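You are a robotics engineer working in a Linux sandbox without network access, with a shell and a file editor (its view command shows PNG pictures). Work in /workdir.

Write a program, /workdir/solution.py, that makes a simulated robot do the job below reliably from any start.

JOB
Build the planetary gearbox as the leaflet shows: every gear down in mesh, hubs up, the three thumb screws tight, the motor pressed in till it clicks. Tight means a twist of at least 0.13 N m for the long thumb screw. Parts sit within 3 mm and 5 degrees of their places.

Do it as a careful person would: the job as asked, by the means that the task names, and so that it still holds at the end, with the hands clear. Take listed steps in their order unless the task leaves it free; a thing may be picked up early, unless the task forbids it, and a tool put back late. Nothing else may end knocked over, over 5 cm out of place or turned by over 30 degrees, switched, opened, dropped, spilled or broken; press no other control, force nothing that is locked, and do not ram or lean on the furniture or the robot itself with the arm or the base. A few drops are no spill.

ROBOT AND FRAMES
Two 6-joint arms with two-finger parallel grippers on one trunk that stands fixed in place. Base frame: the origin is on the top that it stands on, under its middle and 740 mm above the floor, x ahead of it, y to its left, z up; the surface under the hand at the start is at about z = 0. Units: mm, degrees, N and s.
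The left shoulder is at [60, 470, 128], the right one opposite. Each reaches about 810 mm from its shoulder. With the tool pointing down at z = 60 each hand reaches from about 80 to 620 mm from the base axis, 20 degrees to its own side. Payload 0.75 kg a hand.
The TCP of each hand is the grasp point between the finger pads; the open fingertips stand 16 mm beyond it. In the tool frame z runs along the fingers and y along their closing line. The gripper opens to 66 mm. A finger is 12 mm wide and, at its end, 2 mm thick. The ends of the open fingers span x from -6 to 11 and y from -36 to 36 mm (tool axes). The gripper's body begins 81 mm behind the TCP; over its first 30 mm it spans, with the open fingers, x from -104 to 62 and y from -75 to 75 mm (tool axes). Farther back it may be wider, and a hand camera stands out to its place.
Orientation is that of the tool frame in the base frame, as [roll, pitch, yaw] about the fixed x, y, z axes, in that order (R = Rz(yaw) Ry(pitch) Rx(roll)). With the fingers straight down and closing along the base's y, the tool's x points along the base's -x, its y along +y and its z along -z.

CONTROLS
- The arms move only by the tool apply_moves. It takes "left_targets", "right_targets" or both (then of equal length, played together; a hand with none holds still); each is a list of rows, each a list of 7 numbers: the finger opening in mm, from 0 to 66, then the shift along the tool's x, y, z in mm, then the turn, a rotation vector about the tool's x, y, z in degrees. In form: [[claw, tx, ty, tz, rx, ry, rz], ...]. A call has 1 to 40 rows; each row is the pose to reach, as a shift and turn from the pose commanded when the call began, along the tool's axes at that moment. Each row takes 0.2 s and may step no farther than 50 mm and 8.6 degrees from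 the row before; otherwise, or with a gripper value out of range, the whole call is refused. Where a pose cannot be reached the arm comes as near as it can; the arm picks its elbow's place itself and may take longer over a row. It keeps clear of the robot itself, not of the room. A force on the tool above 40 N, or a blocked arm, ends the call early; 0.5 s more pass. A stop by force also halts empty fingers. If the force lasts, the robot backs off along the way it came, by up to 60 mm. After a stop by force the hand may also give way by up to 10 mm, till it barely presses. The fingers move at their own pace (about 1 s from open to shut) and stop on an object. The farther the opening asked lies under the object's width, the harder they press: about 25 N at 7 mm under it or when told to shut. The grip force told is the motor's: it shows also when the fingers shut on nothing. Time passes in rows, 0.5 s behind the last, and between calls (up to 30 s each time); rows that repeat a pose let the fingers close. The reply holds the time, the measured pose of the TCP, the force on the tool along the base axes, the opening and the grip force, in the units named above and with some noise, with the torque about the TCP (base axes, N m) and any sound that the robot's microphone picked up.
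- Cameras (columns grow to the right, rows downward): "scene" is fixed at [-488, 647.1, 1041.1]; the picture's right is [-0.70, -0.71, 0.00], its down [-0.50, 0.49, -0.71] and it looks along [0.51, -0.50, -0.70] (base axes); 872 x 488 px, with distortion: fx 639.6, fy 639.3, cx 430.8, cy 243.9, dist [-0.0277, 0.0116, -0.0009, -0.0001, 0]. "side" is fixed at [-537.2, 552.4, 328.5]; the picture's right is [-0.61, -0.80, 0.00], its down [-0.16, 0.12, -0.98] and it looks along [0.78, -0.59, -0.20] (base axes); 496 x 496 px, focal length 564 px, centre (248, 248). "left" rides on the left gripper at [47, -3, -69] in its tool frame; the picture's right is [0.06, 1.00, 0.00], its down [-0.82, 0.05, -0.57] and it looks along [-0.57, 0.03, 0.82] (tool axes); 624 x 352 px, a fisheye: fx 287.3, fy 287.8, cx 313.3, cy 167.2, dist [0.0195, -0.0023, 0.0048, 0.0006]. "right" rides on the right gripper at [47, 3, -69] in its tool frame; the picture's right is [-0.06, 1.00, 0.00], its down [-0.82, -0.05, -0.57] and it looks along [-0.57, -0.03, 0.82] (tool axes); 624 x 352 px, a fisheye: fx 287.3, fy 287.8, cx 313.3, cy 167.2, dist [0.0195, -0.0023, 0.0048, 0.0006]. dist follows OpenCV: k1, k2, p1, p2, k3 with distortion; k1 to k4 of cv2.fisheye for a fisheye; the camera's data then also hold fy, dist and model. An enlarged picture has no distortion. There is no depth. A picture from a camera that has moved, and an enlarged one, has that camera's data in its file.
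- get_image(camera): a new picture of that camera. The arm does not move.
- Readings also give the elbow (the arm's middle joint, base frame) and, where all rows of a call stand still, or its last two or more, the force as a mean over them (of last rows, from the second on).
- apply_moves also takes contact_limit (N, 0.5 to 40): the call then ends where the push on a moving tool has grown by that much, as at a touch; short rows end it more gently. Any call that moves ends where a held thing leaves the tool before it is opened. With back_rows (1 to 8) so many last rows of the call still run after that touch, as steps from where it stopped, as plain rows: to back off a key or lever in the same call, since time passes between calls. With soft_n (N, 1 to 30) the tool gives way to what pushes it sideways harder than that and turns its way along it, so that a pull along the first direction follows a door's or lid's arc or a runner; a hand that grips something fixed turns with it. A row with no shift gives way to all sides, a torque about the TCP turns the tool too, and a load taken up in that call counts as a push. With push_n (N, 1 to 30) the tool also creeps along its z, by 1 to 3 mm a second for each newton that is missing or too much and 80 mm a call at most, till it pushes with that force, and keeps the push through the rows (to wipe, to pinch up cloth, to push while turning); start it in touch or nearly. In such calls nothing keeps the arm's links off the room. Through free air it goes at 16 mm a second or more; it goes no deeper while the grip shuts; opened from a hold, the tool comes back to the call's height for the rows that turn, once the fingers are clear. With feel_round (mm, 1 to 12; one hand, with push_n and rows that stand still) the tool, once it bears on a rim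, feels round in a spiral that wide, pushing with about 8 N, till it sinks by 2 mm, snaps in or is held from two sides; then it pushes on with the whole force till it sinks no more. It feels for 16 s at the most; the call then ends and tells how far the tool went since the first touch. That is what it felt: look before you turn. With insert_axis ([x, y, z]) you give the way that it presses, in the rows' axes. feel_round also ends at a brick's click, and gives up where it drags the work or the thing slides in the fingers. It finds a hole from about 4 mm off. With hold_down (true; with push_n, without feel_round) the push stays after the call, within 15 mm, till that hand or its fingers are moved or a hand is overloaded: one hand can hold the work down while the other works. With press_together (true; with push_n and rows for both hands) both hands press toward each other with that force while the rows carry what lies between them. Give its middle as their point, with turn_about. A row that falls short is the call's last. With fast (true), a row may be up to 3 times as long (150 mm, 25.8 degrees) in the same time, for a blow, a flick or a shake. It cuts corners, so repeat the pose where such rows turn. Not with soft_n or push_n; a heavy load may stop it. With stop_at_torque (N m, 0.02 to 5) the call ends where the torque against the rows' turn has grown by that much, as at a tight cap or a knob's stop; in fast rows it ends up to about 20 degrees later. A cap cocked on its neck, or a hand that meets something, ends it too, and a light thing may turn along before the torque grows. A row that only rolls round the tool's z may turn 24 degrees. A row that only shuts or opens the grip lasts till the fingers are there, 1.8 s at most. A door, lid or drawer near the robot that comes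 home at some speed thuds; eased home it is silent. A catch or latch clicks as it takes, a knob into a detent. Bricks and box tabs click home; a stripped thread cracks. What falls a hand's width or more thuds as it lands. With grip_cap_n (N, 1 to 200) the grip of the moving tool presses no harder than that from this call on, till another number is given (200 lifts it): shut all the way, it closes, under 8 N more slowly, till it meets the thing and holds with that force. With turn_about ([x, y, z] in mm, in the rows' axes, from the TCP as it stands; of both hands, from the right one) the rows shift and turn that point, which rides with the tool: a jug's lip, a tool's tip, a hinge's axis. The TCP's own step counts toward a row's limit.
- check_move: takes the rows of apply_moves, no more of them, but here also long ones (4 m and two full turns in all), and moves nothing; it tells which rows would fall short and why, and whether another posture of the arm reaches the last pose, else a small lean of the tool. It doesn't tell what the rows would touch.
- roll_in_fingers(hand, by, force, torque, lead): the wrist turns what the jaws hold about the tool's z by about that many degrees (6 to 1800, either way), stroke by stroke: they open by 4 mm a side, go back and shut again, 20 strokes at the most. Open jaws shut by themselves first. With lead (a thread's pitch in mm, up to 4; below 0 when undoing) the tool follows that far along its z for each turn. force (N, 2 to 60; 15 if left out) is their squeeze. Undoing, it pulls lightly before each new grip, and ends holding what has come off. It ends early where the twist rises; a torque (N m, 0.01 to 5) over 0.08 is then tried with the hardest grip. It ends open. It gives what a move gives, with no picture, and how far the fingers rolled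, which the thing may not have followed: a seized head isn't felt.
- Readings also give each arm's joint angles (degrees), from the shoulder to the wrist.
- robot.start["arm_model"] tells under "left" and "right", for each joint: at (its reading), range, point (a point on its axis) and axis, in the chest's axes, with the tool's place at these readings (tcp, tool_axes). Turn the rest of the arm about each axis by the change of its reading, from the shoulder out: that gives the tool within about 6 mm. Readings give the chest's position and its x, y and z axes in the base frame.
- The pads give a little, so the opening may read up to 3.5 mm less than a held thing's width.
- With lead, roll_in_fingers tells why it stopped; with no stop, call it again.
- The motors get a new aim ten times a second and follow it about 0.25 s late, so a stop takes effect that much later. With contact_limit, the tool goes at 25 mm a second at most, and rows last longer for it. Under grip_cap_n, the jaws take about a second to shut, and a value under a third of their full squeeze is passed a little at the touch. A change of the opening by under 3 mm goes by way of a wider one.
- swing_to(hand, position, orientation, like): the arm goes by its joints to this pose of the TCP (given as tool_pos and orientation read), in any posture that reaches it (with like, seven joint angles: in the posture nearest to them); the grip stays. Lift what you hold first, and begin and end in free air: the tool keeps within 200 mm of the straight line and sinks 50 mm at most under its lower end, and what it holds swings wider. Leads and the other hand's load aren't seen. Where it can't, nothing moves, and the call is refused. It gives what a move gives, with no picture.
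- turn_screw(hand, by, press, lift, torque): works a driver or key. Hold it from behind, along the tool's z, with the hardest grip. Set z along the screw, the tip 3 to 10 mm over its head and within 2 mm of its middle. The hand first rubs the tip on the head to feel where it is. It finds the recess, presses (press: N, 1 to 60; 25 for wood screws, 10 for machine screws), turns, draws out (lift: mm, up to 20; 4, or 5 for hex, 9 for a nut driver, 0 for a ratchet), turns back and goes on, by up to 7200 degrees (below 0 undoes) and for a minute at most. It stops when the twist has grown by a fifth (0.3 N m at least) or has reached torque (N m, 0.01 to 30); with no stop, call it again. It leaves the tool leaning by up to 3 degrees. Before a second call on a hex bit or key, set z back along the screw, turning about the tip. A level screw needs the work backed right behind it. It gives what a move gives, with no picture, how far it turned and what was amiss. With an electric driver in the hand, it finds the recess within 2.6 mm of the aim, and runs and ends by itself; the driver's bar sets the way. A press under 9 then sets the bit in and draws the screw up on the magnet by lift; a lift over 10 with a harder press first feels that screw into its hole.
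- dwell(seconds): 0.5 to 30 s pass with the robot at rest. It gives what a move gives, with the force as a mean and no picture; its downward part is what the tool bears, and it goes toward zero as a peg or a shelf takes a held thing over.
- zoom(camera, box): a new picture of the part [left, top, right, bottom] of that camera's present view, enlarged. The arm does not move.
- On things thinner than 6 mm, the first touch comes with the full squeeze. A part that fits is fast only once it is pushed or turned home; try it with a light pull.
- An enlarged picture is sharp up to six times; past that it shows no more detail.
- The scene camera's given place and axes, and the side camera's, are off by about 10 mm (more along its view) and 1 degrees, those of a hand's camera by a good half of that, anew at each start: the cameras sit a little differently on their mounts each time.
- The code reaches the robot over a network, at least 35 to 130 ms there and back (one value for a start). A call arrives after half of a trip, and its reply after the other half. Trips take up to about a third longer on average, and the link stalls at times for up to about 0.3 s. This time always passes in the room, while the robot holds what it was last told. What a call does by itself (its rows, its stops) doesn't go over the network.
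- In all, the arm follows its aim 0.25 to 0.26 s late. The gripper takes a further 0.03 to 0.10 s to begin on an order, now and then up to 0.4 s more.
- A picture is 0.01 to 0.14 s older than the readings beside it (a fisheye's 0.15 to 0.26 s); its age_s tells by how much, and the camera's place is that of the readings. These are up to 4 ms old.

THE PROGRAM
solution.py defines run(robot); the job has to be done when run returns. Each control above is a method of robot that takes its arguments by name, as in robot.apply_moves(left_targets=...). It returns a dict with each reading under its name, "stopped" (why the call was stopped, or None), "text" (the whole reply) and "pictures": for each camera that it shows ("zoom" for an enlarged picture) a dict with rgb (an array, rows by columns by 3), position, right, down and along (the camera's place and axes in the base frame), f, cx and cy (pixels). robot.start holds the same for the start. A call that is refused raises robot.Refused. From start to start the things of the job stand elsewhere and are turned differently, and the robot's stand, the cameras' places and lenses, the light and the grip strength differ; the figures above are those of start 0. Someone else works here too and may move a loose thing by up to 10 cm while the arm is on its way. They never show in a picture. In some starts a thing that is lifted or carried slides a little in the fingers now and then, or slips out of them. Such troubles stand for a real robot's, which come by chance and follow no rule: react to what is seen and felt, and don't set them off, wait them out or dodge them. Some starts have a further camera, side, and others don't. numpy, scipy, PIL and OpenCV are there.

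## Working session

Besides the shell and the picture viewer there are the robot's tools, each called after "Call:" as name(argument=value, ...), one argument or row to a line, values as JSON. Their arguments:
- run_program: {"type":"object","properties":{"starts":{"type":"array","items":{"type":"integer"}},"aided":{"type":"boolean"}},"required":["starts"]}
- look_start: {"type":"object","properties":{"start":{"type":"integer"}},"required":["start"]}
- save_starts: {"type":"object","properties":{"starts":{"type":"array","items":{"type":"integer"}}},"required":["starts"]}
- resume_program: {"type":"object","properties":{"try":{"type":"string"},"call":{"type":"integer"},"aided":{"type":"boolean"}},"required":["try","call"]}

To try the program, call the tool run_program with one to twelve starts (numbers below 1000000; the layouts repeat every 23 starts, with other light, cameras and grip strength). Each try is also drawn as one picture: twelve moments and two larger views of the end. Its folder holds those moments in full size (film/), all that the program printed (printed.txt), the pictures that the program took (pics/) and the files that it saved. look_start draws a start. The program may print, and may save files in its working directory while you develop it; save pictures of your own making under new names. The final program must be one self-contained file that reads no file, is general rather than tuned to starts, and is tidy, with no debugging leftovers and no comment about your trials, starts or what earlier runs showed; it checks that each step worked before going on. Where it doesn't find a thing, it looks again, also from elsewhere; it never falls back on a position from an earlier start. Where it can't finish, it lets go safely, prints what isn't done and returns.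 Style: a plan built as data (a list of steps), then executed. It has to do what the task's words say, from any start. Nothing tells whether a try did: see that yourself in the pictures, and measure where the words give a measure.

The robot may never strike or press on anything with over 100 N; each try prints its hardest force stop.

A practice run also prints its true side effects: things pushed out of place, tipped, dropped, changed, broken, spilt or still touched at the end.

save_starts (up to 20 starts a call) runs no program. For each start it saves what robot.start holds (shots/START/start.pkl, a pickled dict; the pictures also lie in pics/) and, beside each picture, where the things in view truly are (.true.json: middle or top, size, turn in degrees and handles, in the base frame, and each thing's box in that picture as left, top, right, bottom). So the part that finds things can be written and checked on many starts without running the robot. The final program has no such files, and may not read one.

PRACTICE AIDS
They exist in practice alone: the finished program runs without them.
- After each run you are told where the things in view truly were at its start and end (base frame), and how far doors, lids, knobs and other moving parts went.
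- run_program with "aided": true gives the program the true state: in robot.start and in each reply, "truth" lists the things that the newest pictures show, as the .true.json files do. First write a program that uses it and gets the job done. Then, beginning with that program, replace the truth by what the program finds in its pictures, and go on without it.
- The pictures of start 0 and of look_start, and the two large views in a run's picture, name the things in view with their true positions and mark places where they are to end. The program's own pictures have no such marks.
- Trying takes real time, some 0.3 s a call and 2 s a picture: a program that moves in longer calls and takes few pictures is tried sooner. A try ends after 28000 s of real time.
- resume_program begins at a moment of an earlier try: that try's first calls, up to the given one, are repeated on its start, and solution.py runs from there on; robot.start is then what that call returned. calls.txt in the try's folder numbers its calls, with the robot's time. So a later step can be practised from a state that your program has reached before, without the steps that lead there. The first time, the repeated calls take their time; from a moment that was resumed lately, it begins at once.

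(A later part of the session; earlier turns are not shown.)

```bash
cd /workdir; cat src/30_view.py src/40_belief.py
```

```text
# ---------------------------------------------------------------- fitting models to a picture

@dataclass
class Fit:
    """A part's pose in the camera's frame, with what the picture tells about a small motion of the part."""
    T: np.ndarray
    information: np.ndarray
    score: float
    count: int


class View:
    """One undistorted picture, with its edge and colour maps."""

    def __init__(self, picture):
        self.f, self.centre = picture["f"], np.array([picture["cx"], picture["cy"]])
        self.rgb = picture["rgb"].astype(np.float32)
        self.size = np.array(self.rgb.shape[1::-1])
        self.tensor = self._edge_tensor(self.rgb)
        self._coarse, self._colours = {}, {}

    @staticmethod
    def _edge_tensor(rgb, blur=0.9):
        """Gradients of brightness and colour, scaled so that a faint but clear edge has a strength near one."""
        smooth = cv2.GaussianBlur(rgb, (0, 0), blur)
        level = cv2.GaussianBlur(rgb.mean(2), (0, 0), 8) + 25
        mix = np.float32([[0.33, 0.34, 0.33], [0.5, -0.5, 0], [0.25, 0.25, -0.5]])
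        channels = smooth @ mix.T
        gx, gy = (cv2.Scharr(channels, -1, *d, scale=1 / 32) / level[..., None] for d in ((1, 0), (0, 1)))
        tensor = np.dstack([(gx * gx).sum(2), (gx * gy).sum(2), (gy * gy).sum(2)])
        grain = math.sqrt(np.median(tensor[::3, ::3, 0] + tensor[::3, ::3, 2]))
        return tensor / max(2.5 * grain, 0.012) ** 2

    @staticmethod
    def _across(tensor, nx, ny):
        """The strength of an edge across the direction (nx, ny), and the share of the gradient in it."""
        along = tensor[..., 0] * nx * nx + 2 * tensor[..., 1] * nx * ny + tensor[..., 2] * ny * ny
        along = np.maximum(along, 0)
        return np.sqrt(along), along / (tensor[..., 0] + tensor[..., 2] + 1e-9)

    def coarse(self, step):
        """For eight directions, how much of an edge lies near each pixel of the picture shrunk by the step."""
        if step not in self._coarse:
            small = cv2.resize(self.rgb, None, fx=1 / step, fy=1 / step, interpolation=cv2.INTER_AREA)
            tensor, maps = self._edge_tensor(small, 0.5), []
            for a in np.arange(8) * math.pi / 8:
                strength, share = self._across(tensor, math.cos(a), math.sin(a))
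                maps.append(cv2.GaussianBlur(strength / (strength + 2.5) * share ** 4, (0, 0), 0.8))
            self._coarse[step] = np.array(maps, np.float32)
        return self._coarse[step]

    def colour(self, name):
        """Where the picture shows that colour, from 0 to 1."""
        if name not in self._colours:
            hue, saturation, value = cv2.split(cv2.cvtColor(cv2.GaussianBlur(self.rgb, (0, 0), 1) / 255, cv2.COLOR_RGB2HSV))
            self._colours[name] = COLOURS[name](hue, saturation, value).astype(np.float32)
        return self._colours[name]

    def project(self, points):
        return points[..., :2] / np.maximum(points[..., 2:], 1.0) * self.f + self.centre

    def inside(self, pixels, border=3):
        return ((pixels > border) & (pixels < self.size - 1 - border)).all(-1)

    def ray(self, pixel):
        return np.r_[(np.asarray(pixel) - self.centre) / self.f, 1.0]

    def unhidden(self, shape, T, points, others, margin=0.5):
        """Which of the shape's points neither it nor the other things (shape, pose) hide."""
        clear = ~shape.hides(points, inv(T)[:3, 3], -0.12)
        for other, place, *grown in others:
            back = inv(place)
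            clear[clear] = ~other.hides(carry(back @ T, points[clear]), back[:3, 3], grown[0] if grown else margin)
        return clear

    def normals(self, T, points, tangents):
        """Pixels and unit normals of edge points, and how long a unit of their tangents appears."""
        inner = carry(T, points)
        pixels = self.project(inner)
        along = (self.project(inner + 0.1 * tangents @ T[:3, :3].T) - pixels) * inner[:, 2:] / (0.1 * self.f)
        length = norm(along, axis=1) + 1e-9
        return pixels, np.c_[-along[:, 1], along[:, 0]] / length[:, None], length

    def samples(self, shape, T, others, border=3):
        """The edge points of the shape that show in the picture: their indices, the points and the tangents."""
        points, tangents = shape.edges(inv(T)[:3, 3])
        pixels, _, length = self.normals(T, points, tangents)
        keep = np.flatnonzero(self.inside(pixels, border) & (length > 0.2) & (carry(T, points)[:, 2] > 20))
        keep = keep[self.unhidden(shape, T, points[keep], others)]
        return keep, points[keep], tangents[keep]

    def candidates(self, pixels, normals, reach):
        """The edges along each normal: their offsets in pixels and their weights."""
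        steps = np.arange(-reach - 1, reach + 1.1, 0.7)
        spots = pixels[:, None] + steps[:, None] * normals[:, None]
        side = np.c_[normals[:, 1], -normals[:, 0]][:, None]
        tensor = sum(cv2.remap(self.tensor, (spots + k * side).astype(np.float32), None, cv2.INTER_LINEAR)
                     for k in (-1.2, 0, 1.2)) / 3
        strength, share = self._across(tensor, normals[:, :1], normals[:, 1:])
        before, here, after = strength[:, :-2], strength[:, 1:-1], strength[:, 2:]
        weight = ((here > before) & (here >= after)) * here ** 2 / (here ** 2 + 1.5) * share[:, 1:-1] ** 4
        weight *= 0.75 + 0.25 * here / (here + 6)
        offset = steps[1:-1] + 0.35 * (before - after) / np.minimum(before - 2 * here + after, -1e-9)
        best = np.argsort(-weight, axis=1)[:, :max(3, int(reach) // 2 + 1)]
        return np.take_along_axis(offset, best, 1).clip(-99, 99), np.take_along_axis(weight, best, 1)

    def slopes(self, T, points, normals):
        """How far each point moves along its normal (pixels) for a small motion of the part in its own frame."""
        inner = carry(T, points)
        depth = inner[:, 2:]
        push = np.c_[normals, -(normals * inner[:, :2]).sum(1, keepdims=True) / depth] * self.f / depth @ T[:3, :3]
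        return np.c_[push, np.cross(points, push)]

    def fit(self, shape, T, covariance, others=(), start=None, reaches=(9, 4, 3)):
        """Draws the model onto the edges. T and the covariance (of a motion in the part's frame) are the prior."""
        prior, stiffness = T, inv(covariance)
        T = T if start is None else start
        information, score, points = np.zeros((6, 6)), 0.0, ()
        for reach in reaches:
            _, points, tangents = self.samples(shape, T, others)
            if len(points) < 12:
                return Fit(T, np.zeros((6, 6)), 0.0, len(points))
            pixels, normals, _ = self.normals(T, points, tangents)
            offset, weight = self.candidates(pixels, normals, reach)
            J = self.slopes(T, points, normals)
            base = untwist(inv(prior) @ T)
            worth = min(1.0, 150 / len(points))
            moves = self._starts(J, covariance, reach) if reach > 4 else np.zeros((1, 6))
            for width in np.geomspace(max(reach / 4, 1.0), 0.8, 7):
                miss = offset - (moves @ J.T)[..., None]
                near = weight * np.exp(-0.5 * (miss / width) ** 2)
                total = near.sum(2)
                trust = worth / (total + 0.15) / (1.2 * width) ** 2
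                H = np.einsum("kn,ni,nj->kij", trust * total, J, J, optimize=True)
                pull = (trust * (near * miss).sum(2)) @ J - (base + moves) @ stiffness
                moves = moves + np.linalg.solve(H + stiffness, pull[..., None])[..., 0]
            scores = (weight * np.exp(-0.5 * (offset - (moves @ J.T)[..., None]) ** 2)).max(2).mean(1)
            cost = 0.5 * ((base + moves) @ stiffness * (base + moves)).sum(1)
            best = np.argmax(scores - 0.004 * cost)
            T, information, score = T @ twist(moves[best]), H[best], scores[best]
        return Fit(T, information, float(score), len(points))

    @staticmethod
    def _starts(J, covariance, reach, count=20):
        """First guesses, spread over the motions that the prior allows and that stay within the reach."""
        allowed = inv(inv(covariance) + J.T @ J / len(J) / (0.3 * reach) ** 2)
        draws = np.random.default_rng(0).standard_normal((count, 6)) @ np.linalg.cholesky((allowed + allowed.T) / 2).T
        return np.vstack([np.zeros(6), draws, -draws])

    def slide(self, shape, guesses, reach, others=(), step=2, keep=3):
        """Slides each guessed pose over the picture by up to the reach (pixels); gives the best matches."""
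        r = max(1, int(reach / step))
        maps = np.pad(self.coarse(step), ((0, 0), (2 * r + 2, 2 * r + 2), (2 * r + 2, 2 * r + 2)))
        found = []
        for T in guesses:
            _, points, tangents = self.samples(shape, T, others, border=-reach)
            if len(points) < 12:
                continue
            thin = max(1, len(points) // 220)
            pixels, normals, _ = self.normals(T, points[::thin], tangents[::thin])
            bins = np.rint(np.arctan2(normals[:, 1], normals[:, 0]) * 8 / math.pi).astype(int) % 8
            cells = np.rint((pixels + 0.5) / step - 0.5).astype(int) + r + 2
            cells = cells.clip(0, np.array(maps.shape[:0:-1]) - 2 * r - 1)
            total = sum(maps[b, y:y + 2 * r + 1, x:x + 2 * r + 1] for b, (x, y) in zip(bins, cells)) / len(bins)
            middle = carry(T, points.mean(0))
            for _ in range(2):
                y, x = np.unravel_index(total.argmax(), total.shape)
                shift = np.r_[(np.array([x, y]) - r) * step * middle[2] / self.f, 0]
                found.append((float(total[y, x]), pose(p=shift) @ T))
                total[max(0, y - 3):y + 4, max(0, x - 3):x + 4] = 0
        return [T for _, T in sorted(found, key=lambda item: -item[0])[:keep]]


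    def locate(self, shape, T, covariance, others=()):
        """Fits the model where the prior allows it to be, after a coarse search if that is a wide region."""
        middle = shape.points.mean(0)
        size = norm(shape.points - middle, axis=1).mean()
        seen = carry(T, middle)
        if seen[2] < 30:
            return Fit(T, np.zeros((6, 6)), 0.0, 0)
        pixels = size * self.f / seen[2]
        move = adjoint(pose(T[:3, :3]) @ pose(p=-middle))[:3]
        shifts, ray = move @ covariance @ move.T, seen / norm(seen)
        across = np.eye(3) - np.outer(ray, ray)
        reach = 3 * math.sqrt(np.linalg.eigvalsh(across @ shifts @ across)[-1]) * self.f / seen[2]
        depth = min(0.2, 2.5 * math.sqrt(ray @ shifts @ ray) / norm(seen))
        spin = min(2.5 * math.sqrt(covariance[5, 5]), math.radians(shape.period) / 2)
        if max(reach, pixels * depth, pixels * spin) < 10:
            return self.fit(shape, T, covariance, others)
        step = int(np.clip(round(pixels / 45), 1, 4))
        grain = 3.0 * step / pixels
        spins = np.linspace(-spin, spin, 2 * round(spin / min(grain, math.radians(shape.period or 360) / 5)) + 1)
        scales = np.linspace(-depth, depth, 2 * round(depth / grain) + 1)
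        guesses = [pose(p=seen * (scale - scales.mean())) @ T @ pose(turn([0, 0, a - spins.mean()]))
                   for a in spins for scale in scales]
        starts = self.slide(shape, guesses, min(max(reach, 3 * step), 220), others, step, keep=5)
        fits = [self.fit(shape, T, covariance, others, G, reaches=(12, 7, 4, 3)) for G in starts]
        return max(fits, key=lambda fit: fit.score, default=Fit(T, np.zeros((6, 6)), 0.0, 0))

    def painted_share(self, shape, T, others):
        """The share of the shape's visible spots that show its colour."""
        if not shape.colour:
            return 1.0
        pixels = self.project(carry(T, shape.paint))
        x, y = pixels[self.inside(pixels) & self.unhidden(shape, T, shape.paint, others)].round().astype(int).T
        return float(self.colour(shape.colour)[y, x].mean()) if len(x) > 2 else 1.0

    def spot(self, camera, outline, level, most):
        """Where an outline may lie at that height: a list of (score, x, y, yaw), from a map of one pixel a millimetre."""
        side, pad = 520, 62
        middle = camera[:3, 3] + camera[:3, 2] * (level - camera[2, 3]) / camera[2, 2]
        corner = middle[:2] - side / 2
        lens = np.array([[self.f, 0, self.centre[0]], [0, self.f, self.centre[1]], [0, 0, 1]])
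        H = lens @ inv(camera)[:3] @ np.array([[1, 0, corner[0]], [0, 1, corner[1]], [0, 0, level], [0, 0, 1]])
        rgb = cv2.warpPerspective(cv2.GaussianBlur(self.rgb, (0, 0), 0.7), H, (side, side),
                                  flags=cv2.INTER_LINEAR | cv2.WARP_INVERSE_MAP, borderMode=cv2.BORDER_REFLECT)
        shown = cv2.warpPerspective(np.ones(self.rgb.shape[:2], np.float32), H, (side, side), flags=cv2.WARP_INVERSE_MAP)
        plan = View({"rgb": rgb, "f": 1, "cx": 0, "cy": 0})
        widen = np.ones((3, 3) if norm(outline.points, axis=1).max() > 20 else (1, 1))
        maps = np.pad([cv2.dilate(m, widen) * shown for m in plan.coarse(1)], ((0, 0), (pad, pad), (pad, pad)))

        def mean_at(layers, points):
            return sum(m[y:y + side, x:x + side] for m, (x, y) in zip(layers, np.rint(points[:, :2]).astype(int) + pad)) / len(points)

        yaws, scores = np.arange(0, max(outline.period, 1), 6), []
        for yaw in yaws:
            tangents = carry(flat(yaw=yaw), outline.tangents)
            bins = np.rint(np.arctan2(tangents[:, 0], -tangents[:, 1]) * 8 / math.pi).astype(int) % 8
            scores.append(mean_at((maps[b] for b in bins), carry(flat(yaw=yaw), outline.points)))
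        best, found = np.max(scores, axis=0), []
        if outline.colour:
            best *= mean_at(itertools.repeat(np.pad(plan.colour(outline.colour) * shown, pad)), outline.paint)
        for _ in range(most):
            y, x = np.unravel_index(best.argmax(), best.shape)
            found.append((float(best[y, x]), *(corner + (x, y)), float(yaws[np.argmax([s[y, x] for s in scores])])))
            cv2.circle(best, (int(x), int(y)), 16, 0, -1)
        return found

# ---------------------------------------------------------------- what is believed of the world

class Belief:
    """A Kalman filter over a tree of frames: the arms with their errors, the cameras and the parts."""

    def __init__(self):
        self.nodes, self.P = [], np.zeros((0, 0))

    def enter(self, node, covariance):
        node.slots = slice(len(self.P), len(self.P) + len(covariance))
        self.nodes.append(node)
        self.P = block_diag(self.P, covariance)

    def between(self, frame, node):
        """The node's pose in the frame (None: the base), and how its small motions follow from the state's."""
        if frame is None:
            return node.place(), node.slopes()
        T = inv(frame.place()) @ node.place()
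        return T, node.slopes() - adjoint(inv(T)) @ frame.slopes()

    def doubt(self, frame, node):
        A = self.between(frame, node)[1]
        return A @ self.P @ A.T

    def learn(self, frame, node, fit, noise):
        """Takes in a fit that was made with this belief, widened by the noise, as its prior."""
        moved = np.zeros(len(self.P))
        for _ in range(3):
            T, A = self.between(frame, node)
            total = self.P @ A.T @ np.linalg.solve(A @ self.P @ A.T + noise, untwist(inv(T) @ fit.T) + A @ moved)
            for other in self.nodes:
                other.shift((total - moved)[other.slots])
            moved = total
        link = self.P @ A.T
        self.P = self.P - link @ np.linalg.solve(np.eye(6) + fit.information @ (A @ link + noise), fit.information) @ link.T
        self.P = (self.P + self.P.T) / 2

    def assume(self, frame, node, T, covariance):
        """Takes in that the node lies at that pose in the frame."""
        now, prior, information = self.between(frame, node)[0], self.doubt(frame, node), inv(covariance)
        best = now @ twist(prior @ np.linalg.solve(prior + covariance, untwist(inv(now) @ T)))
        self.learn(frame, node, Fit(best, information, 1.0, 0), 1e-12 * np.eye(6))


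class Node:
    """A frame that is fixed to its parent, with an uncertain pose."""

    def __init__(self, belief, parent, local, covariance):
        self.belief, self.parent, self.local = belief, parent, local
        belief.enter(self, covariance)

    def place(self):
        return self.parent.place() @ self.local if self.parent else self.local

    def slopes(self):
        A = adjoint(inv(self.local)) @ self.parent.slopes() if self.parent else np.zeros((6, len(self.belief.P)))
        A[:, self.slots] += np.eye(6)
        return A

    def shift(self, change):
        self.local = self.local @ twist(change)

    def loosen(self, covariance, about=(0, 0, 0)):
        """It may have moved."""
        A = adjoint(pose(p=about))
        self.belief.P[self.slots, self.slots] += A @ covariance @ A.T

    def fade(self, keep, covariance):
        """Forgets all but that share of what was learnt about its departure from the parent."""
        self.local = twist(keep * untwist(self.local))
        self.belief.P[self.slots] *= keep
        self.belief.P[:, self.slots] *= keep
        self.loosen((1 - keep ** 2) * covariance)

    def hang_on(self, parent):
        """From now on it moves with that frame."""
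        change = np.eye(len(self.belief.P))
        self.local, change[self.slots] = self.belief.between(parent, self)
        self.parent, self.belief.P = parent, change @ self.belief.P @ change.T


class Part(Node):
    def __init__(self, belief, kind, place, covariance):
        super().__init__(belief, None, place, covariance)
        self.kind = kind


class Chain:
    """An arm's six joints: its model, its readings, and how far the joints truly stand off these."""

    USED = [0, 1, 3, 4, 5, 6]

    def __init__(self, belief, start, side):
        model, chest = start["arm_model"][side], np.array(start["chest position"])
        axes = np.array(model["axis"])[self.USED]
        self.axes, self.points = axes / norm(axes, axis=1, keepdims=True), np.array(model["point"])[self.USED] + chest
        self.zero, self.limits = np.radians(model["at"])[self.USED], np.radians(model["range"])[self.USED]
        self.home = pose(Rotation.from_matrix(np.transpose(model["tool_axes"])).as_matrix(), model["tcp"] + chest)
        self.q, self.errors = self.zero, np.zeros(8)
        self.belief, self.parent = belief, Node(belief, None, np.eye(4), spread(0.5, 0.15, 0.01))
        belief.enter(self, np.diag(np.radians([1.5, 0.5, 0.5, 3, 2.5, 3, 0.4, 0.6]) ** 2))

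    def forward(self, q):
        """The tool's pose, and its motion in the base frame for a turn of each joint."""
        T, axes, points = np.eye(4), [], []
        for axis, point, angle in zip(self.axes, self.points, q - self.zero):
            axes.append(T[:3, :3] @ axis)
            points.append(carry(T, point))
            R = turn(axis * angle)
            T = T @ pose(R, point - R @ point)
        T = T @ self.home
        return T, np.vstack([np.cross(axes, T[:3, 3] - points).T, np.transpose(axes)])

    def inverse(self, goal, q):
        for _ in range(40):
            T, J = self.forward(q)
            change = np.linalg.lstsq(J, np.r_[goal[:3, 3] - T[:3, 3], turn_vector(goal[:3, :3] @ T[:3, :3].T)], rcond=None)[0]
            q = q + change / max(1.0, np.abs(change).max() / 0.3)
            if np.abs(change).max() < 1e-5:
                break
        return q

    def levers(self, q):
        """How far the hand's weight acts from each joint, in half metres."""
        return -self.forward(q)[1][2] / 500

    def offsets(self, q):
        """The matrix that turns the errors (a fixed offset a joint, and the sag of two) into angles."""
        return np.c_[np.eye(6), np.diag(self.levers(q))[:, 1:3]]

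    def place(self):
        return self.parent.place() @ self.forward(self.q + self.offsets(self.q) @ self.errors)[0]

    def slopes(self):
        T, J = self.forward(self.q + self.offsets(self.q) @ self.errors)
        A = adjoint(inv(T)) @ self.parent.slopes()
        A[:, self.slots] += adjoint(pose(T[:3, :3].T)) @ J @ self.offsets(self.q)
        return A

    def shift(self, change):
        self.errors = self.errors + change

    def readings_for(self, goal, near):
        """The joint readings at which the tool truly has that pose."""
        q = self.inverse(inv(self.parent.place()) @ goal, near)
        return q - self.offsets(q) @ self.errors
```

```bash
cd /workdir; cat src/50_arm.py; cat dev/mock.py; cat dev/eng.py
```

```text
# ---------------------------------------------------------------- an arm with its gripper and camera

class Trouble(Exception):
    """A step did not work."""


def read_pose(reply, side):
    return pose(Rotation.from_euler("xyz", reply[side + "_orientation"], degrees=True).as_matrix(), reply[side + "_tool_pos"])


def between(A, B, step=25.0, degrees=5.5):
    """The poses on the straight way from A to B, without A."""
    spin = turn_vector(B[:3, :3] @ A[:3, :3].T)
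    n = max(1, math.ceil(max(norm(B[:3, 3] - A[:3, 3]) / step, math.degrees(norm(spin)) / degrees)))
    return [pose(turn(spin * k) @ A[:3, :3], A[:3, 3] + k * (B[:3, 3] - A[:3, 3])) for k in np.arange(1, n + 1) / n]


def raised(T, height):
    return pose(p=(0, 0, height)) @ T


def tips_at(x, y, z, yaw=0.0, lean=0.0):
    """The tool's pose with the fingers down and their tips at that point; a lean turns the camera's view downward."""
    return flat(x, y, z, yaw) @ pose(turn([0, math.radians(lean), 0])) @ DOWN @ pose(p=-TIP)


class Arm:
    PLAY = spread(0.25, 0.08, 0.25)

    def __init__(self, robot, side, belief):
        self.robot, self.side, self.sign = robot, side, 1 if side == "left" else -1
        self.lens, self.chain = robot.start["pictures"][side], Chain(belief, robot.start, side)
        self.tool = Node(belief, self.chain, np.eye(4), self.PLAY)
        self.fingers = Node(belief, self.tool, np.eye(4), spread(0.05, 0.05, 0.05))
        axes = Rotation.from_matrix(np.transpose([self.lens[key] for key in ("right", "down", "along")])).as_matrix()
        self.command = read_pose(robot.start, side)
        self.camera = Node(belief, self.tool, inv(self.command) @ pose(axes, self.lens["position"]), spread(5, 0.6, 0.6))
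        self.opening, self.held = 66.0, None
        self.bias, self.heading = np.zeros(6), np.zeros(6)
        self.read(robot.start)

    def read(self, reply):
        before = self.chain.forward(self.chain.q)[0]
        self.reply, self.reading, self.width = reply, read_pose(reply, self.side), reply[self.side + "_width"]
        self.chain.q = self.chain.inverse(self.reading, np.radians(reply[self.side + "_joint angles"])[Chain.USED])
        moved = untwist(inv(before) @ self.reading)
        self.tool.fade(math.exp(-0.02 - norm(moved[:3]) / 80 - norm(moved[3:]) / 0.3), self.PLAY)

    def place(self):
        return self.tool.place()

    def joints_for(self, goal, near=None):
        return self.chain.readings_for(goal @ inv(self.tool.local), self.chain.q if near is None else near)

    def lead(self, q):
        """How far the motors' aim must lie ahead of the joints, against weight and friction."""
        load = max(0.35, self.chain.levers(q)[1])
        weight, friction = np.array([0, -1.2 * load, -0.3, 0, 0, 0]), np.array([0.14, 0.8 * load, 0.3, 0.08, 0.2, 0.15])
        return np.radians(weight + friction * self.heading) + self.bias

    def rows(self, commands):
        steps = [untwist(inv(self.command) @ C) for C in commands]
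        return {self.side + "_targets": [[self.opening, *v[:3].tolist(), *np.degrees(v[3:]).tolist()] for v in steps]}

    def send(self, commands, **options):
        """Gives the motors these aims, in as few calls as can be."""
        commands = [C for A, B in zip([self.command, *commands], commands) for C in between(A, B, 48, 8.3)]
        for first in range(0, len(commands), 40):
            batch = commands[first:first + 40]
            self.read(self.robot.apply_moves(**self.rows(batch), **options))
            self.command = batch[-1]
            fault = self.reply["stopped"] or next((v for k, v in self.reply.items() if "out of reach" in k), None)
            if fault:
                self.command, self.pinned = self.reading, False
                raise Trouble(f"the {self.side} arm did not get through: {fault}")

    def follow(self, goals, rest=0):
        """Takes the tool through these true poses."""
        q, commands = self.chain.q, []
        for goal in goals:
            q, before = self.joints_for(goal, q), q
            self.heading = np.where(np.abs(q - before) > math.radians(0.02), np.sign(q - before), self.heading)
            commands.append(self.chain.forward(q + self.lead(q))[0])
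        self.send(commands + commands[-1:] * rest)

    def move(self, goal, rest=0, step=25.0):
        self.follow(between(self.place(), goal, step), rest)

    def swing(self, goal):
        """Goes there by the joints, which also tells anew what the motors aim at."""
        self.heading, self.bias = np.zeros(6), np.zeros(6)
        q = self.joints_for(goal)
        self.command = self.chain.forward(q + self.lead(q))[0]
        angles = Rotation.from_matrix(self.command[:3, :3]).as_euler("xyz", degrees=True)
        self.read(self.robot.swing_to(hand=self.side, position=self.command[:3, 3].tolist(), orientation=angles.tolist(),
                                      like=np.degrees(np.insert(q, 2, 0)).tolist()))
        self.pinned = True

    def miss(self, goal, point=TIP):
        """How far that point of the tool is from where the goal puts it."""
        return carry(self.place(), point) - carry(goal, point)

    def arrive(self, goal, rest=2):
        """Comes down onto the goal. The joints' friction is then the same each time, so that the miss can be learnt."""
        start = raised(goal, 9)
        self.follow(between(self.place(), start) + [raised(goal, h) for h in (9, 6.5, 4.5, 2.5, 1, 0)], rest)
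        miss = self.joints_for(goal) - self.chain.q
        self.bias = np.clip(self.bias + (0.9 if norm(self.miss(goal)) > 1.5 else 0.6) * miss, -0.03, 0.03)

    def settle(self, goal, tolerance, point=TIP, height=1.0, tries=7):
        for attempt in range(tries):
            self.arrive(goal)
            miss = self.miss(goal, point)
            if norm(miss[:2]) < tolerance * (1 + 0.1 * attempt) and abs(miss[2]) < height:
                return

    def sink(self, depth, step=2.0, rest=1):
        """Goes on straight down from where the tool is, with the motors' aim as far ahead as it is now."""
        q, start = self.chain.q, self.place()
        ahead = self.chain.inverse(self.command, q) - q
        commands = [self.chain.forward(self.joints_for(goal) + ahead)[0] for goal in between(start, raised(start, -depth), step)]
        self.send(commands + commands[-1:] * rest)

    def grip(self, opening):
        self.opening = float(np.clip(opening, 0, 66))
        self.send([self.command] * 2)

    def reaches(self, goals):
        """Whether the arm can go through these poses without meeting its limits or the robot."""
        q, commands = self.chain.q, []
        for goal in goals:
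            q = self.joints_for(goal, q)
            if (np.abs(q - self.chain.limits.mean(1)) > np.ptp(self.chain.limits, axis=1) / 2 - 0.1).any():
                return False
            commands.append(self.chain.forward(q)[0])
        return not any("fall short" in key for key in self.robot.check_move(**self.rows(commands)))

    def picture(self, points, margin=1.1):
        """An enlarged picture that holds these points of the base frame."""
        seen = carry(inv(self.camera.place()), points)
        seen = seen[:, :2] / np.maximum(seen[:, 2:], 10)
        (u, v), half = (seen.max(0) + seen.min(0)) / 2, np.clip(margin * np.ptp(seen, axis=0).max() / 2, 0.19, 0.8)
        u, v = np.clip(u, half - 1.3, 1.3 - half), np.clip(v, -0.55, 0.55)
        lens = np.array([[self.lens["f"], 0, self.lens["cx"]], [0, self.lens["fy"], self.lens["cy"]], [0, 0, 1]])
        left, middle, right = cv2.fisheye.distortPoints(np.array([[[u - half, v], [u, v], [u + half, v]]]), lens,
                                                        np.array(self.lens["dist"], float))[0]
        rows, columns = self.lens["rgb"].shape[:2]
        y = float(np.clip((left[1] + 2 * middle[1] + right[1]) / 4, 11, rows - 11))
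        reply = self.robot.zoom(camera=self.side, box=[max(0.0, left[0]), y - 10, min(float(columns), right[0]), y + 10])
        self.read(reply)
        return View(reply["pictures"]["zoom"])
"""Kinematic stand-in, only to catch typos before a real try."""
import pickle,runpy,sys,numpy as np,os
from scipy.spatial.transform import Rotation as R
class Robot:
    class Refused(Exception): pass
    def __init__(s): s.start=pickle.load(open('/workdir/shots/0/start.pkl','rb')); s.s=dict(s.start)
    def apply_moves(s,**k):
        for side in ('left','right'):
            if side+'_targets' in k:
                rows=np.array(k[side+'_targets']); d=np.diff(np.vstack([np.zeros(7),rows])[:,1:],axis=0)
                assert len(rows)<=40 and np.linalg.norm(d[:,:3],axis=1).max()<50 and np.linalg.norm(d[:,3:],axis=1).max()<8.6
                r=rows[-1]; Q=R.from_euler('xyz',s.s[side+'_orientation'],degrees=True)
                s.s[side+'_tool_pos']=list(s.s[side+'_tool_pos']+Q.apply(r[1:4])); s.s[side+'_orientation']=list((Q*R.from_rotvec(r[4:],degrees=True)).as_euler('xyz',degrees=True))
        return dict(s.s)
    def swing_to(s,hand,position,orientation,**k): s.s[hand+'_tool_pos']=position; s.s[hand+'_orientation']=orientation; return dict(s.s)
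os.chdir('/tmp'); runpy.run_path('/workdir/solution.py')['run'](Robot()); print('ok')
import pickle,glob,sys,time,json
for f in ('00_head','10_shape','30_view'): exec(open(f'/workdir/src/{f}.py').read())
np.set_printoptions(precision=2,suppress=True,linewidth=200)
def campose(p): 
    return pose(Rotation.from_matrix(np.array([p['right'],p['down'],p['along']]).T).as_matrix(),p['position'])
def overlay(v,items,sc=1.5,gam=.7):
    im=cv2.resize((255*(v.rgb/v.rgb.max())**gam).astype('uint8')[...,::-1],None,fx=sc,fy=sc,interpolation=cv2.INTER_CUBIC)
    for shape,T,others in items:
        _,P,t=v.samples(shape,T,others)
        if len(P)<2: continue
        px,n,_=v.normals(T,P,t); off,w=v.candidates(px,n,3); g=(w*np.exp(-.5*off**2)).max(1)
        for p,gg in zip((px+.5)*sc-.5,g): cv2.circle(im,(int(p[0]*8),int(p[1]*8)),8,(0,255,0) if gg>.35 else (255,0,255),-1,cv2.LINE_AA,3)
    return im
def sheet(ims,name,cols=3):
    h=max(i.shape[0] for i in ims); w=max(i.shape[1] for i in ims)
    ims=[cv2.copyMakeBorder(i,0,h-i.shape[0],0,w-i.shape[1],cv2.BORDER_CONSTANT) for i in ims]
    while len(ims)%cols: ims.append(np.zeros_like(ims[0]))
    cv2.imwrite(name,np.vstack([np.hstack(ims[i:i+cols]) for i in range(0,len(ims),cols)]))
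```

View /workdir/start0/pics/000_scene.png

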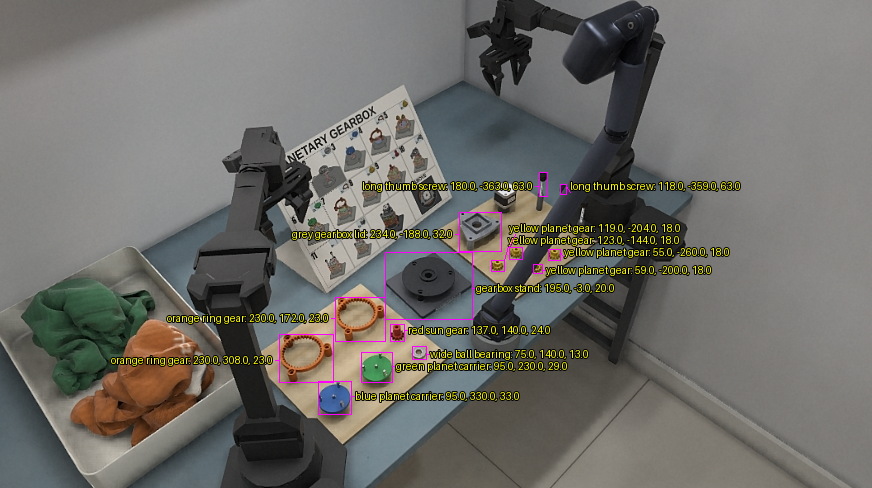

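```bash
cd /workdir; ls view | head -80; ls shots/0 shots/0/pics; python3 -c "
import json
d=json.load(open('shots/0/pics/'+[f for f in __import__('os').listdir('shots/0/pics') if 'scene.true' in f][0]))
print(type(d))
for t in (d if isinstance(d,list) else d.get('things',d)): print(t)
" | cut -c1-260; cat solution.py | head -80; ls runs/010_start1
```

```text
m1.png
m2.png
o_bearing.png
o_carrier.png
o_lid.png
o_motor.png
o_planet.png
o_ring.png
o_stand.png
o_sun.png
scenes0.png
scenes1.png
scenes2.png
scenes3.png
shots/0:
pics
start.pkl

shots/0/pics:
000_left.json
000_left.png
000_left.true.json
000_right.json
000_right.png
000_right.true.json
000_scene.json
000_scene.png
000_scene.true.json
000_side.json
000_side.png
000_side.true.json
<class 'dict'>
{'name': 'gearbox stand', 'centre': [195.0, -3.0, 20.0], 'size': [140.0, 130.0, 40.0], 'yaw': -95.0, 'tilt': 0, 'foot_top_z': [0.0, 40.0], 'box': [385, 252, 472, 319]}
{'name': 'wide ball bearing', 'centre': [75.0, 140.0, 13.0], 'size': [28.0, 28.0, 8.0], 'yaw': -90.0, 'tilt': 0, 'foot_top_z': [9.0, 17.0], 'box': [412, 346, 426, 359]}
{'name': 'blue planet carrier', 'centre': [95.0, 330.0, 33.0], 'size': [58.0, 58.0, 48.0], 'yaw': -90.0, 'tilt': 0, 'foot_top_z': [9.0, 57.0], 'box': [318, 381, 351, 414]}
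{'name': 'green planet carrier', 'centre': [95.0, 230.0, 29.0], 'size': [58.0, 58.0, 40.0], 'yaw': -90.0, 'tilt': 0, 'foot_top_z': [9.0, 49.0], 'box': [361, 352, 392, 382]}
{'name': 'orange ring gear', 'centre': [230.0, 308.0, 23.0], 'size': [99.0, 98.0, 28.0], 'yaw': -90.0, 'tilt': 0, 'foot_top_z': [9.0, 37.0], 'box': [279, 334, 333, 382]}
{'name': 'yellow planet gear', 'centre': [123.0, -144.0, 18.0], 'size': [26.0, 26.0, 17.0], 'yaw': -94.0, 'tilt': 0, 'foot_top_z': [9.0, 26.0], 'box': [491, 260, 504, 271]}
{'name': 'yellow planet gear', 'centre': [119.0, -204.0, 18.0], 'size': [26.0, 26.0, 17.0], 'yaw': -87.0, 'tilt': 0, 'foot_top_z': [9.0, 26.0], 'box': [509, 247, 522, 259]}
{'name': 'yellow planet gear', 'centre': [115.0, -264.0, 18.0], 'size': [26.0, 26.0, 17.0], 'yaw': -80.0, 'tilt': 0, 'foot_top_z': [9.0, 26.0]}
{'name': 'orange ring gear', 'centre': [230.0, 172.0, 23.0], 'size': [99.0, 98.0, 28.0], 'yaw': -90.0, 'tilt': 0, 'foot_top_z': [9.0, 37.0], 'box': [335, 297, 385, 341]}
{'name': 'yellow planet gear', 'centre': [63.0, -140.0, 18.0], 'size': [26.0, 26.0, 17.0], 'yaw': -94.0, 'tilt': 0, 'foot_top_z': [9.0, 26.0]}
{'name': 'yellow planet gear', 'centre': [59.0, -200.0, 18.0], 'size': [26.0, 26.0, 17.0], 'yaw': -87.0, 'tilt': 0, 'foot_top_z': [9.0, 26.0], 'box': [533, 264, 542, 273]}
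{'name': 'yellow planet gear', 'centre': [55.0, -260.0, 18.0], 'size': [26.0, 26.0, 17.0], 'yaw': -81.0, 'tilt': 0, 'foot_top_z': [9.0, 26.0], 'box': [548, 249, 560, 260]}
{'name': 'red sun gear', 'centre': [137.0, 140.0, 24.0], 'size': [27.0, 27.0, 30.0], 'yaw': -90.0, 'tilt': 0, 'foot_top_z': [9.0, 39.0], 'box': [390, 324, 404, 341]}
{'name': 'grey gearbox lid', 'centre': [234.0, -188.0, 32.0], 'size': [100.0, 94.0, 45.0], 'yaw': -94.0, 'tilt': 0, 'foot_top_z': [9.0, 54.0], 'box': [459, 212, 501, 251]}
{'name': 'long thumb screw', 'centre': [180.0, -363.0, 63.0], 'size': [18.0, 18.0, 107.0], 'yaw': -94.0, 'tilt': 2, 'foot_top_z': [9.0, 116.0], 'box': [539, 172, 547, 196]}
{'name': 'long thumb screw', 'centre': [118.0, -359.0, 63.0], 'size': [18.0, 18.0, 107.0], 'yaw': -94.0, 'tilt': 0, 'foot_top_z': [9.0, 116.0], 'box': [560, 184, 566, 194]}
import time, math, pickle
import numpy as np, cv2
from scipy.spatial.transform import Rotation as Rot
np.set_printoptions(precision=2, suppress=True, linewidth=200)
def rot(e): return Rot.from_euler('xyz', e, degrees=True).as_matrix()
def down(yaw=0, lean=0): return rot([0,0,yaw]) @ rot([0,lean,0]) @ rot([180,0,180])
def expm(v): return cv2.Rodrigues(np.asarray(v,float))[0]
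def logm(R): return Rot.from_matrix(R).as_rotvec()
def pose(R,p):
    T=np.eye(4); T[:3,:3]=R; T[:3,3]=p; return T
inv=np.linalg.inv
J6=[0,1,3,4,5,6]
class Kin:
    def __init__(s,start,side):
        m=start['arm_model'][side]
        s.at=np.radians(m['at'])[J6]; s.pt=np.array(m['point'])[J6]+start['chest position']; ax=np.array(m['axis'])[J6]
        s.ax=ax/np.linalg.norm(ax,axis=1)[:,None]
        s.T0=pose(Rot.from_matrix(np.array(m['tool_axes']).T).as_matrix(),np.array(m['tcp'])+start['chest position'])
        s.lim=np.radians(m['range'])[J6]
    def fk(s,q,jac=False):
        T=np.eye(4); A=[];P=[]
        for a,p,d in zip(s.ax,s.pt,q-s.at):
            A.append(T[:3,:3]@a); P.append(T[:3,:3]@p+T[:3,3])
            R=expm(a*d); T=T@pose(R,p-R@p)
        T=T@s.T0
        if not jac: return T
        A=np.array(A);P=np.array(P)
        return T,np.vstack([np.cross(A,T[:3,3]-P).T,A.T])
    def ik(s,T,q):
        q=q.copy()
        for _ in range(40):
            C,J=s.fk(q,True)
            e=np.r_[T[:3,3]-C[:3,3],logm(T[:3,:3]@C[:3,:3].T)]
            d=np.linalg.solve(J,e); n=np.abs(d).max()
            q+=d*min(1,0.3/max(n,1e-12))
            if n<1e-7: break
        return q
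class Arm:
    def __init__(s, robot, side):
        s.r=robot; s.side=side; s.last=robot.start; s.w=66.; s.k=Kin(robot.start,side); s.log=[]
        s.C=pose(down(),s.p)
    @property
    def p(s): return np.array(s.last[s.side+'_tool_pos'])
    @property
    def R(s): return rot(s.last[s.side+'_orientation'])
    @property
    def T(s): return pose(s.R,s.p)
    @property
    def qr(s): return np.radians(s.last[s.side+'_joint angles'])[J6]
    @property
    def q(s): return s.k.ik(s.T,s.qr)
    def send(s,Ts,**k):
        rows=[]
        for T in Ts:
            D=inv(s.C)@T; rows.append([float(v) for v in [s.w,*D[:3,3],*np.degrees(logm(D[:3,:3]))]])
        s.last=s.r.apply_moves(**{s.side+'_targets':rows}, **k); s.C=Ts[-1]; s.rec(); return s.last
    def rec(s,tag=''):
        s.log.append(dict(tag=tag,C=s.C.copy(),**{k:v for k,v in s.last.items() if k not in('pictures','text')}))
    def go(s,p,R,step=40,hold=0,**k):
        d=np.array(p)-s.C[:3,3]; rv=logm(R@s.C[:3,:3].T)
        n=max(1,int(math.ceil(max(np.linalg.norm(d)/step,np.degrees(np.linalg.norm(rv))/8))))
        Ts=[pose(expm(rv*i/n)@s.C[:3,:3],s.C[:3,3]+d*i/n) for i in range(1,n+1)]
        return s.send(Ts+[Ts[-1]]*hold,**k)
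    def swing(s,p,R):
        s.last=s.r.swing_to(hand=s.side,position=[float(v) for v in p],orientation=[float(v) for v in Rot.from_matrix(R).as_euler('xyz',degrees=True)]); s.C=pose(R,p); s.rec('swing')
    def tau(s):
        J=s.k.fk(s.q,True)[1]; l=s.last
        return J.T@np.r_[np.array(l[s.side+'_contact_force'])/1000,l[s.side+'_torque']]
    def show(s,tag=''):
        l=s.last; qc=s.k.ik(s.C,s.qr)
        print(tag,l['t'],s.p,'qc',np.degrees(qc),'c-q',np.degrees(qc-s.q),'tau',s.tau(),l['stopped'])
    def shot(s,name,box):
        r=s.r.zoom(camera=s.side,box=box); p=dict(r['pictures']['zoom']); p['T']=s.T; p['q']=s.qr; p['C']=s.C; p['width']=s.last[s.side+'_width']
        pickle.dump(p,open(name+'.pkl','wb')); return p
def fish(c,u,v):
    r=math.hypot(u,v); t=math.atan(r); k=c['dist']; td=t*(1+k[0]*t**2+k[1]*t**4+k[2]*t**6+k[3]*t**8); s=td/max(r,1e-9)
    return c['cx']+c['f']*u*s, c['cy']+c['fy']*v*s
def handcam(robot,a):
    c=robot.start['pictures'][a.side]
    T0=pose(rot(robot.start[a.side+'_orientation']),robot.start[a.side+'_tool_pos'])
calls.txt
film
film.png
pics
printed.txt
res.pkl
solution.py
```

```bash
cd /workdir; ls runs/003_start2/pics runs/004_start0/pics runs/005_start0/pics runs/006_start0/pics | head -120 | tr '\n' ' '; ls pics; cat dev/mont.py; cat dev/dims.json
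```

```text
runs/003_start2/pics: 000_left.json 000_left.png 000_right.json 000_right.png 000_scene.json 000_scene.png 000_side.json 000_side.png 001_zoom.json 001_zoom.png 002_zoom.json 002_zoom.png 003_zoom.json 003_zoom.png 004_zoom.json 004_zoom.png 005_zoom.json 005_zoom.png 006_zoom.json 006_zoom.png 007_zoom.json 007_zoom.png 008_zoom.json 008_zoom.png 009_zoom.json 009_zoom.png 010_zoom.json 010_zoom.png 011_zoom.json 011_zoom.png  runs/004_start0/pics: 000_left.json 000_left.png 000_right.json 000_right.png 000_scene.json 000_scene.png 000_side.json 000_side.png 048_left.json 048_left.png 050_zoom.json 050_zoom.png 051_zoom.json 051_zoom.png 052_zoom.json 052_zoom.png  runs/005_start0/pics: 000_left.json 000_left.png 000_right.json 000_right.png 000_scene.json 000_scene.png 000_side.json 000_side.png  runs/006_start0/pics: 000_left.json 000_left.png 000_right.json 000_right.png 000_scene.json 000_scene.png 000_side.json 000_side.png import sys,cv2,numpy as np
out=sys.argv[1]; cols=int(sys.argv[2]); sc=float(sys.argv[3]); fs=sys.argv[4:]
ims=[cv2.imread(f) for f in fs]
h=max(i.shape[0] for i in ims); w=max(i.shape[1] for i in ims)
ims=[cv2.copyMakeBorder(i,0,h-i.shape[0],0,w-i.shape[1],cv2.BORDER_CONSTANT) for i in ims]
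ims=[cv2.resize(i,None,fx=sc,fy=sc,interpolation=cv2.INTER_AREA if sc<1 else cv2.INTER_CUBIC) for i in ims]
for i,f in zip(ims,fs): cv2.putText(i,f.split('/')[-1][:-4],(4,14),0,0.45,(0,255,255),1)
while len(ims)%cols: ims.append(np.zeros_like(ims[0]))
cv2.imwrite(out,np.vstack([np.hstack(ims[i:i+cols]) for i in range(0,len(ims),cols)]))
{"ring": {"R": 42.489, "root": 38.248, "L": 48.0, "leg": 7.932, "H": 28.0, "z0": 19.587, "cb": 6.012, "cb2": 5.183, "zc2": 27.332, "zc": 25.0, "th": 3.5, "zl": 3.208}, "stand": {"px": 64.881, "py": 69.85, "pz": 12.547, "pc": 5.0, "R": 56.745, "zd": 34.729, "boss": 18.725, "zb": 40.0, "pock": 14.107, "pock2": 14.188, "zp2": 39.62, "zf": 36.664, "hole": 7.933, "L": 48.0, "cb": 5.297, "cb2": 5.3, "zc": 32.0, "th": 3.5}, "bearing": {"R": 14.0, "Rc": 13.463, "zc": 7.541, "H": 8.0, "so": 11.925, "si": 8.012, "bc": 6.47, "b": 5.931, "z0": 0.493}, "carrier": {"R": 28.889, "t": 5.385, "L": 24.0, "pin": 3.008, "pt": 2.098, "hp": 15.4, "hp2": 14.037, "hc": 8.401, "hc2": 7.007}, "planet": {"hub": 7.234, "H": 17.0, "bc": 3.055, "b": 3.056, "zb": 16.866, "root": 9.238, "zt": 8.558, "tip": 13.2, "tw": 0.475, "mid": 10.9, "mw": 1.548, "zm": 6.825, "zl": 1.981}, "sun": {"hub": 7.359, "H": 30.0, "bc": 4.081, "b": 2.682, "zb": 28.796, "root": 9.436, "zt": 8.485, "tip": 13.4, "tw": 0.52, "mid": 10.668, "mw": 1.634, "zm": 5.903, "zl": 1.114}, "lid": {"L": 48.0, "zp": 34.569, "zp0": 27.222, "h": 3.284, "mid": 37.104, "leg": 7.992, "fo": 24.364, "fm": 22.506, "fi": 21.302, "H": 45.0, "zi": 43.765, "c": 11.391, "cx": 56.155, "cy": 2.945, "dx": 53.02, "dy": 6.834}, "motor": {"a": 21.005, "c": 16.617, "at": 21.014, "ct": 16.561, "z1": -0.019, "z2": -7.848, "z3": -31.509, "z4": -39.595, "h": 15.5, "hr": 2.702, "cr": 4.381}}
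```

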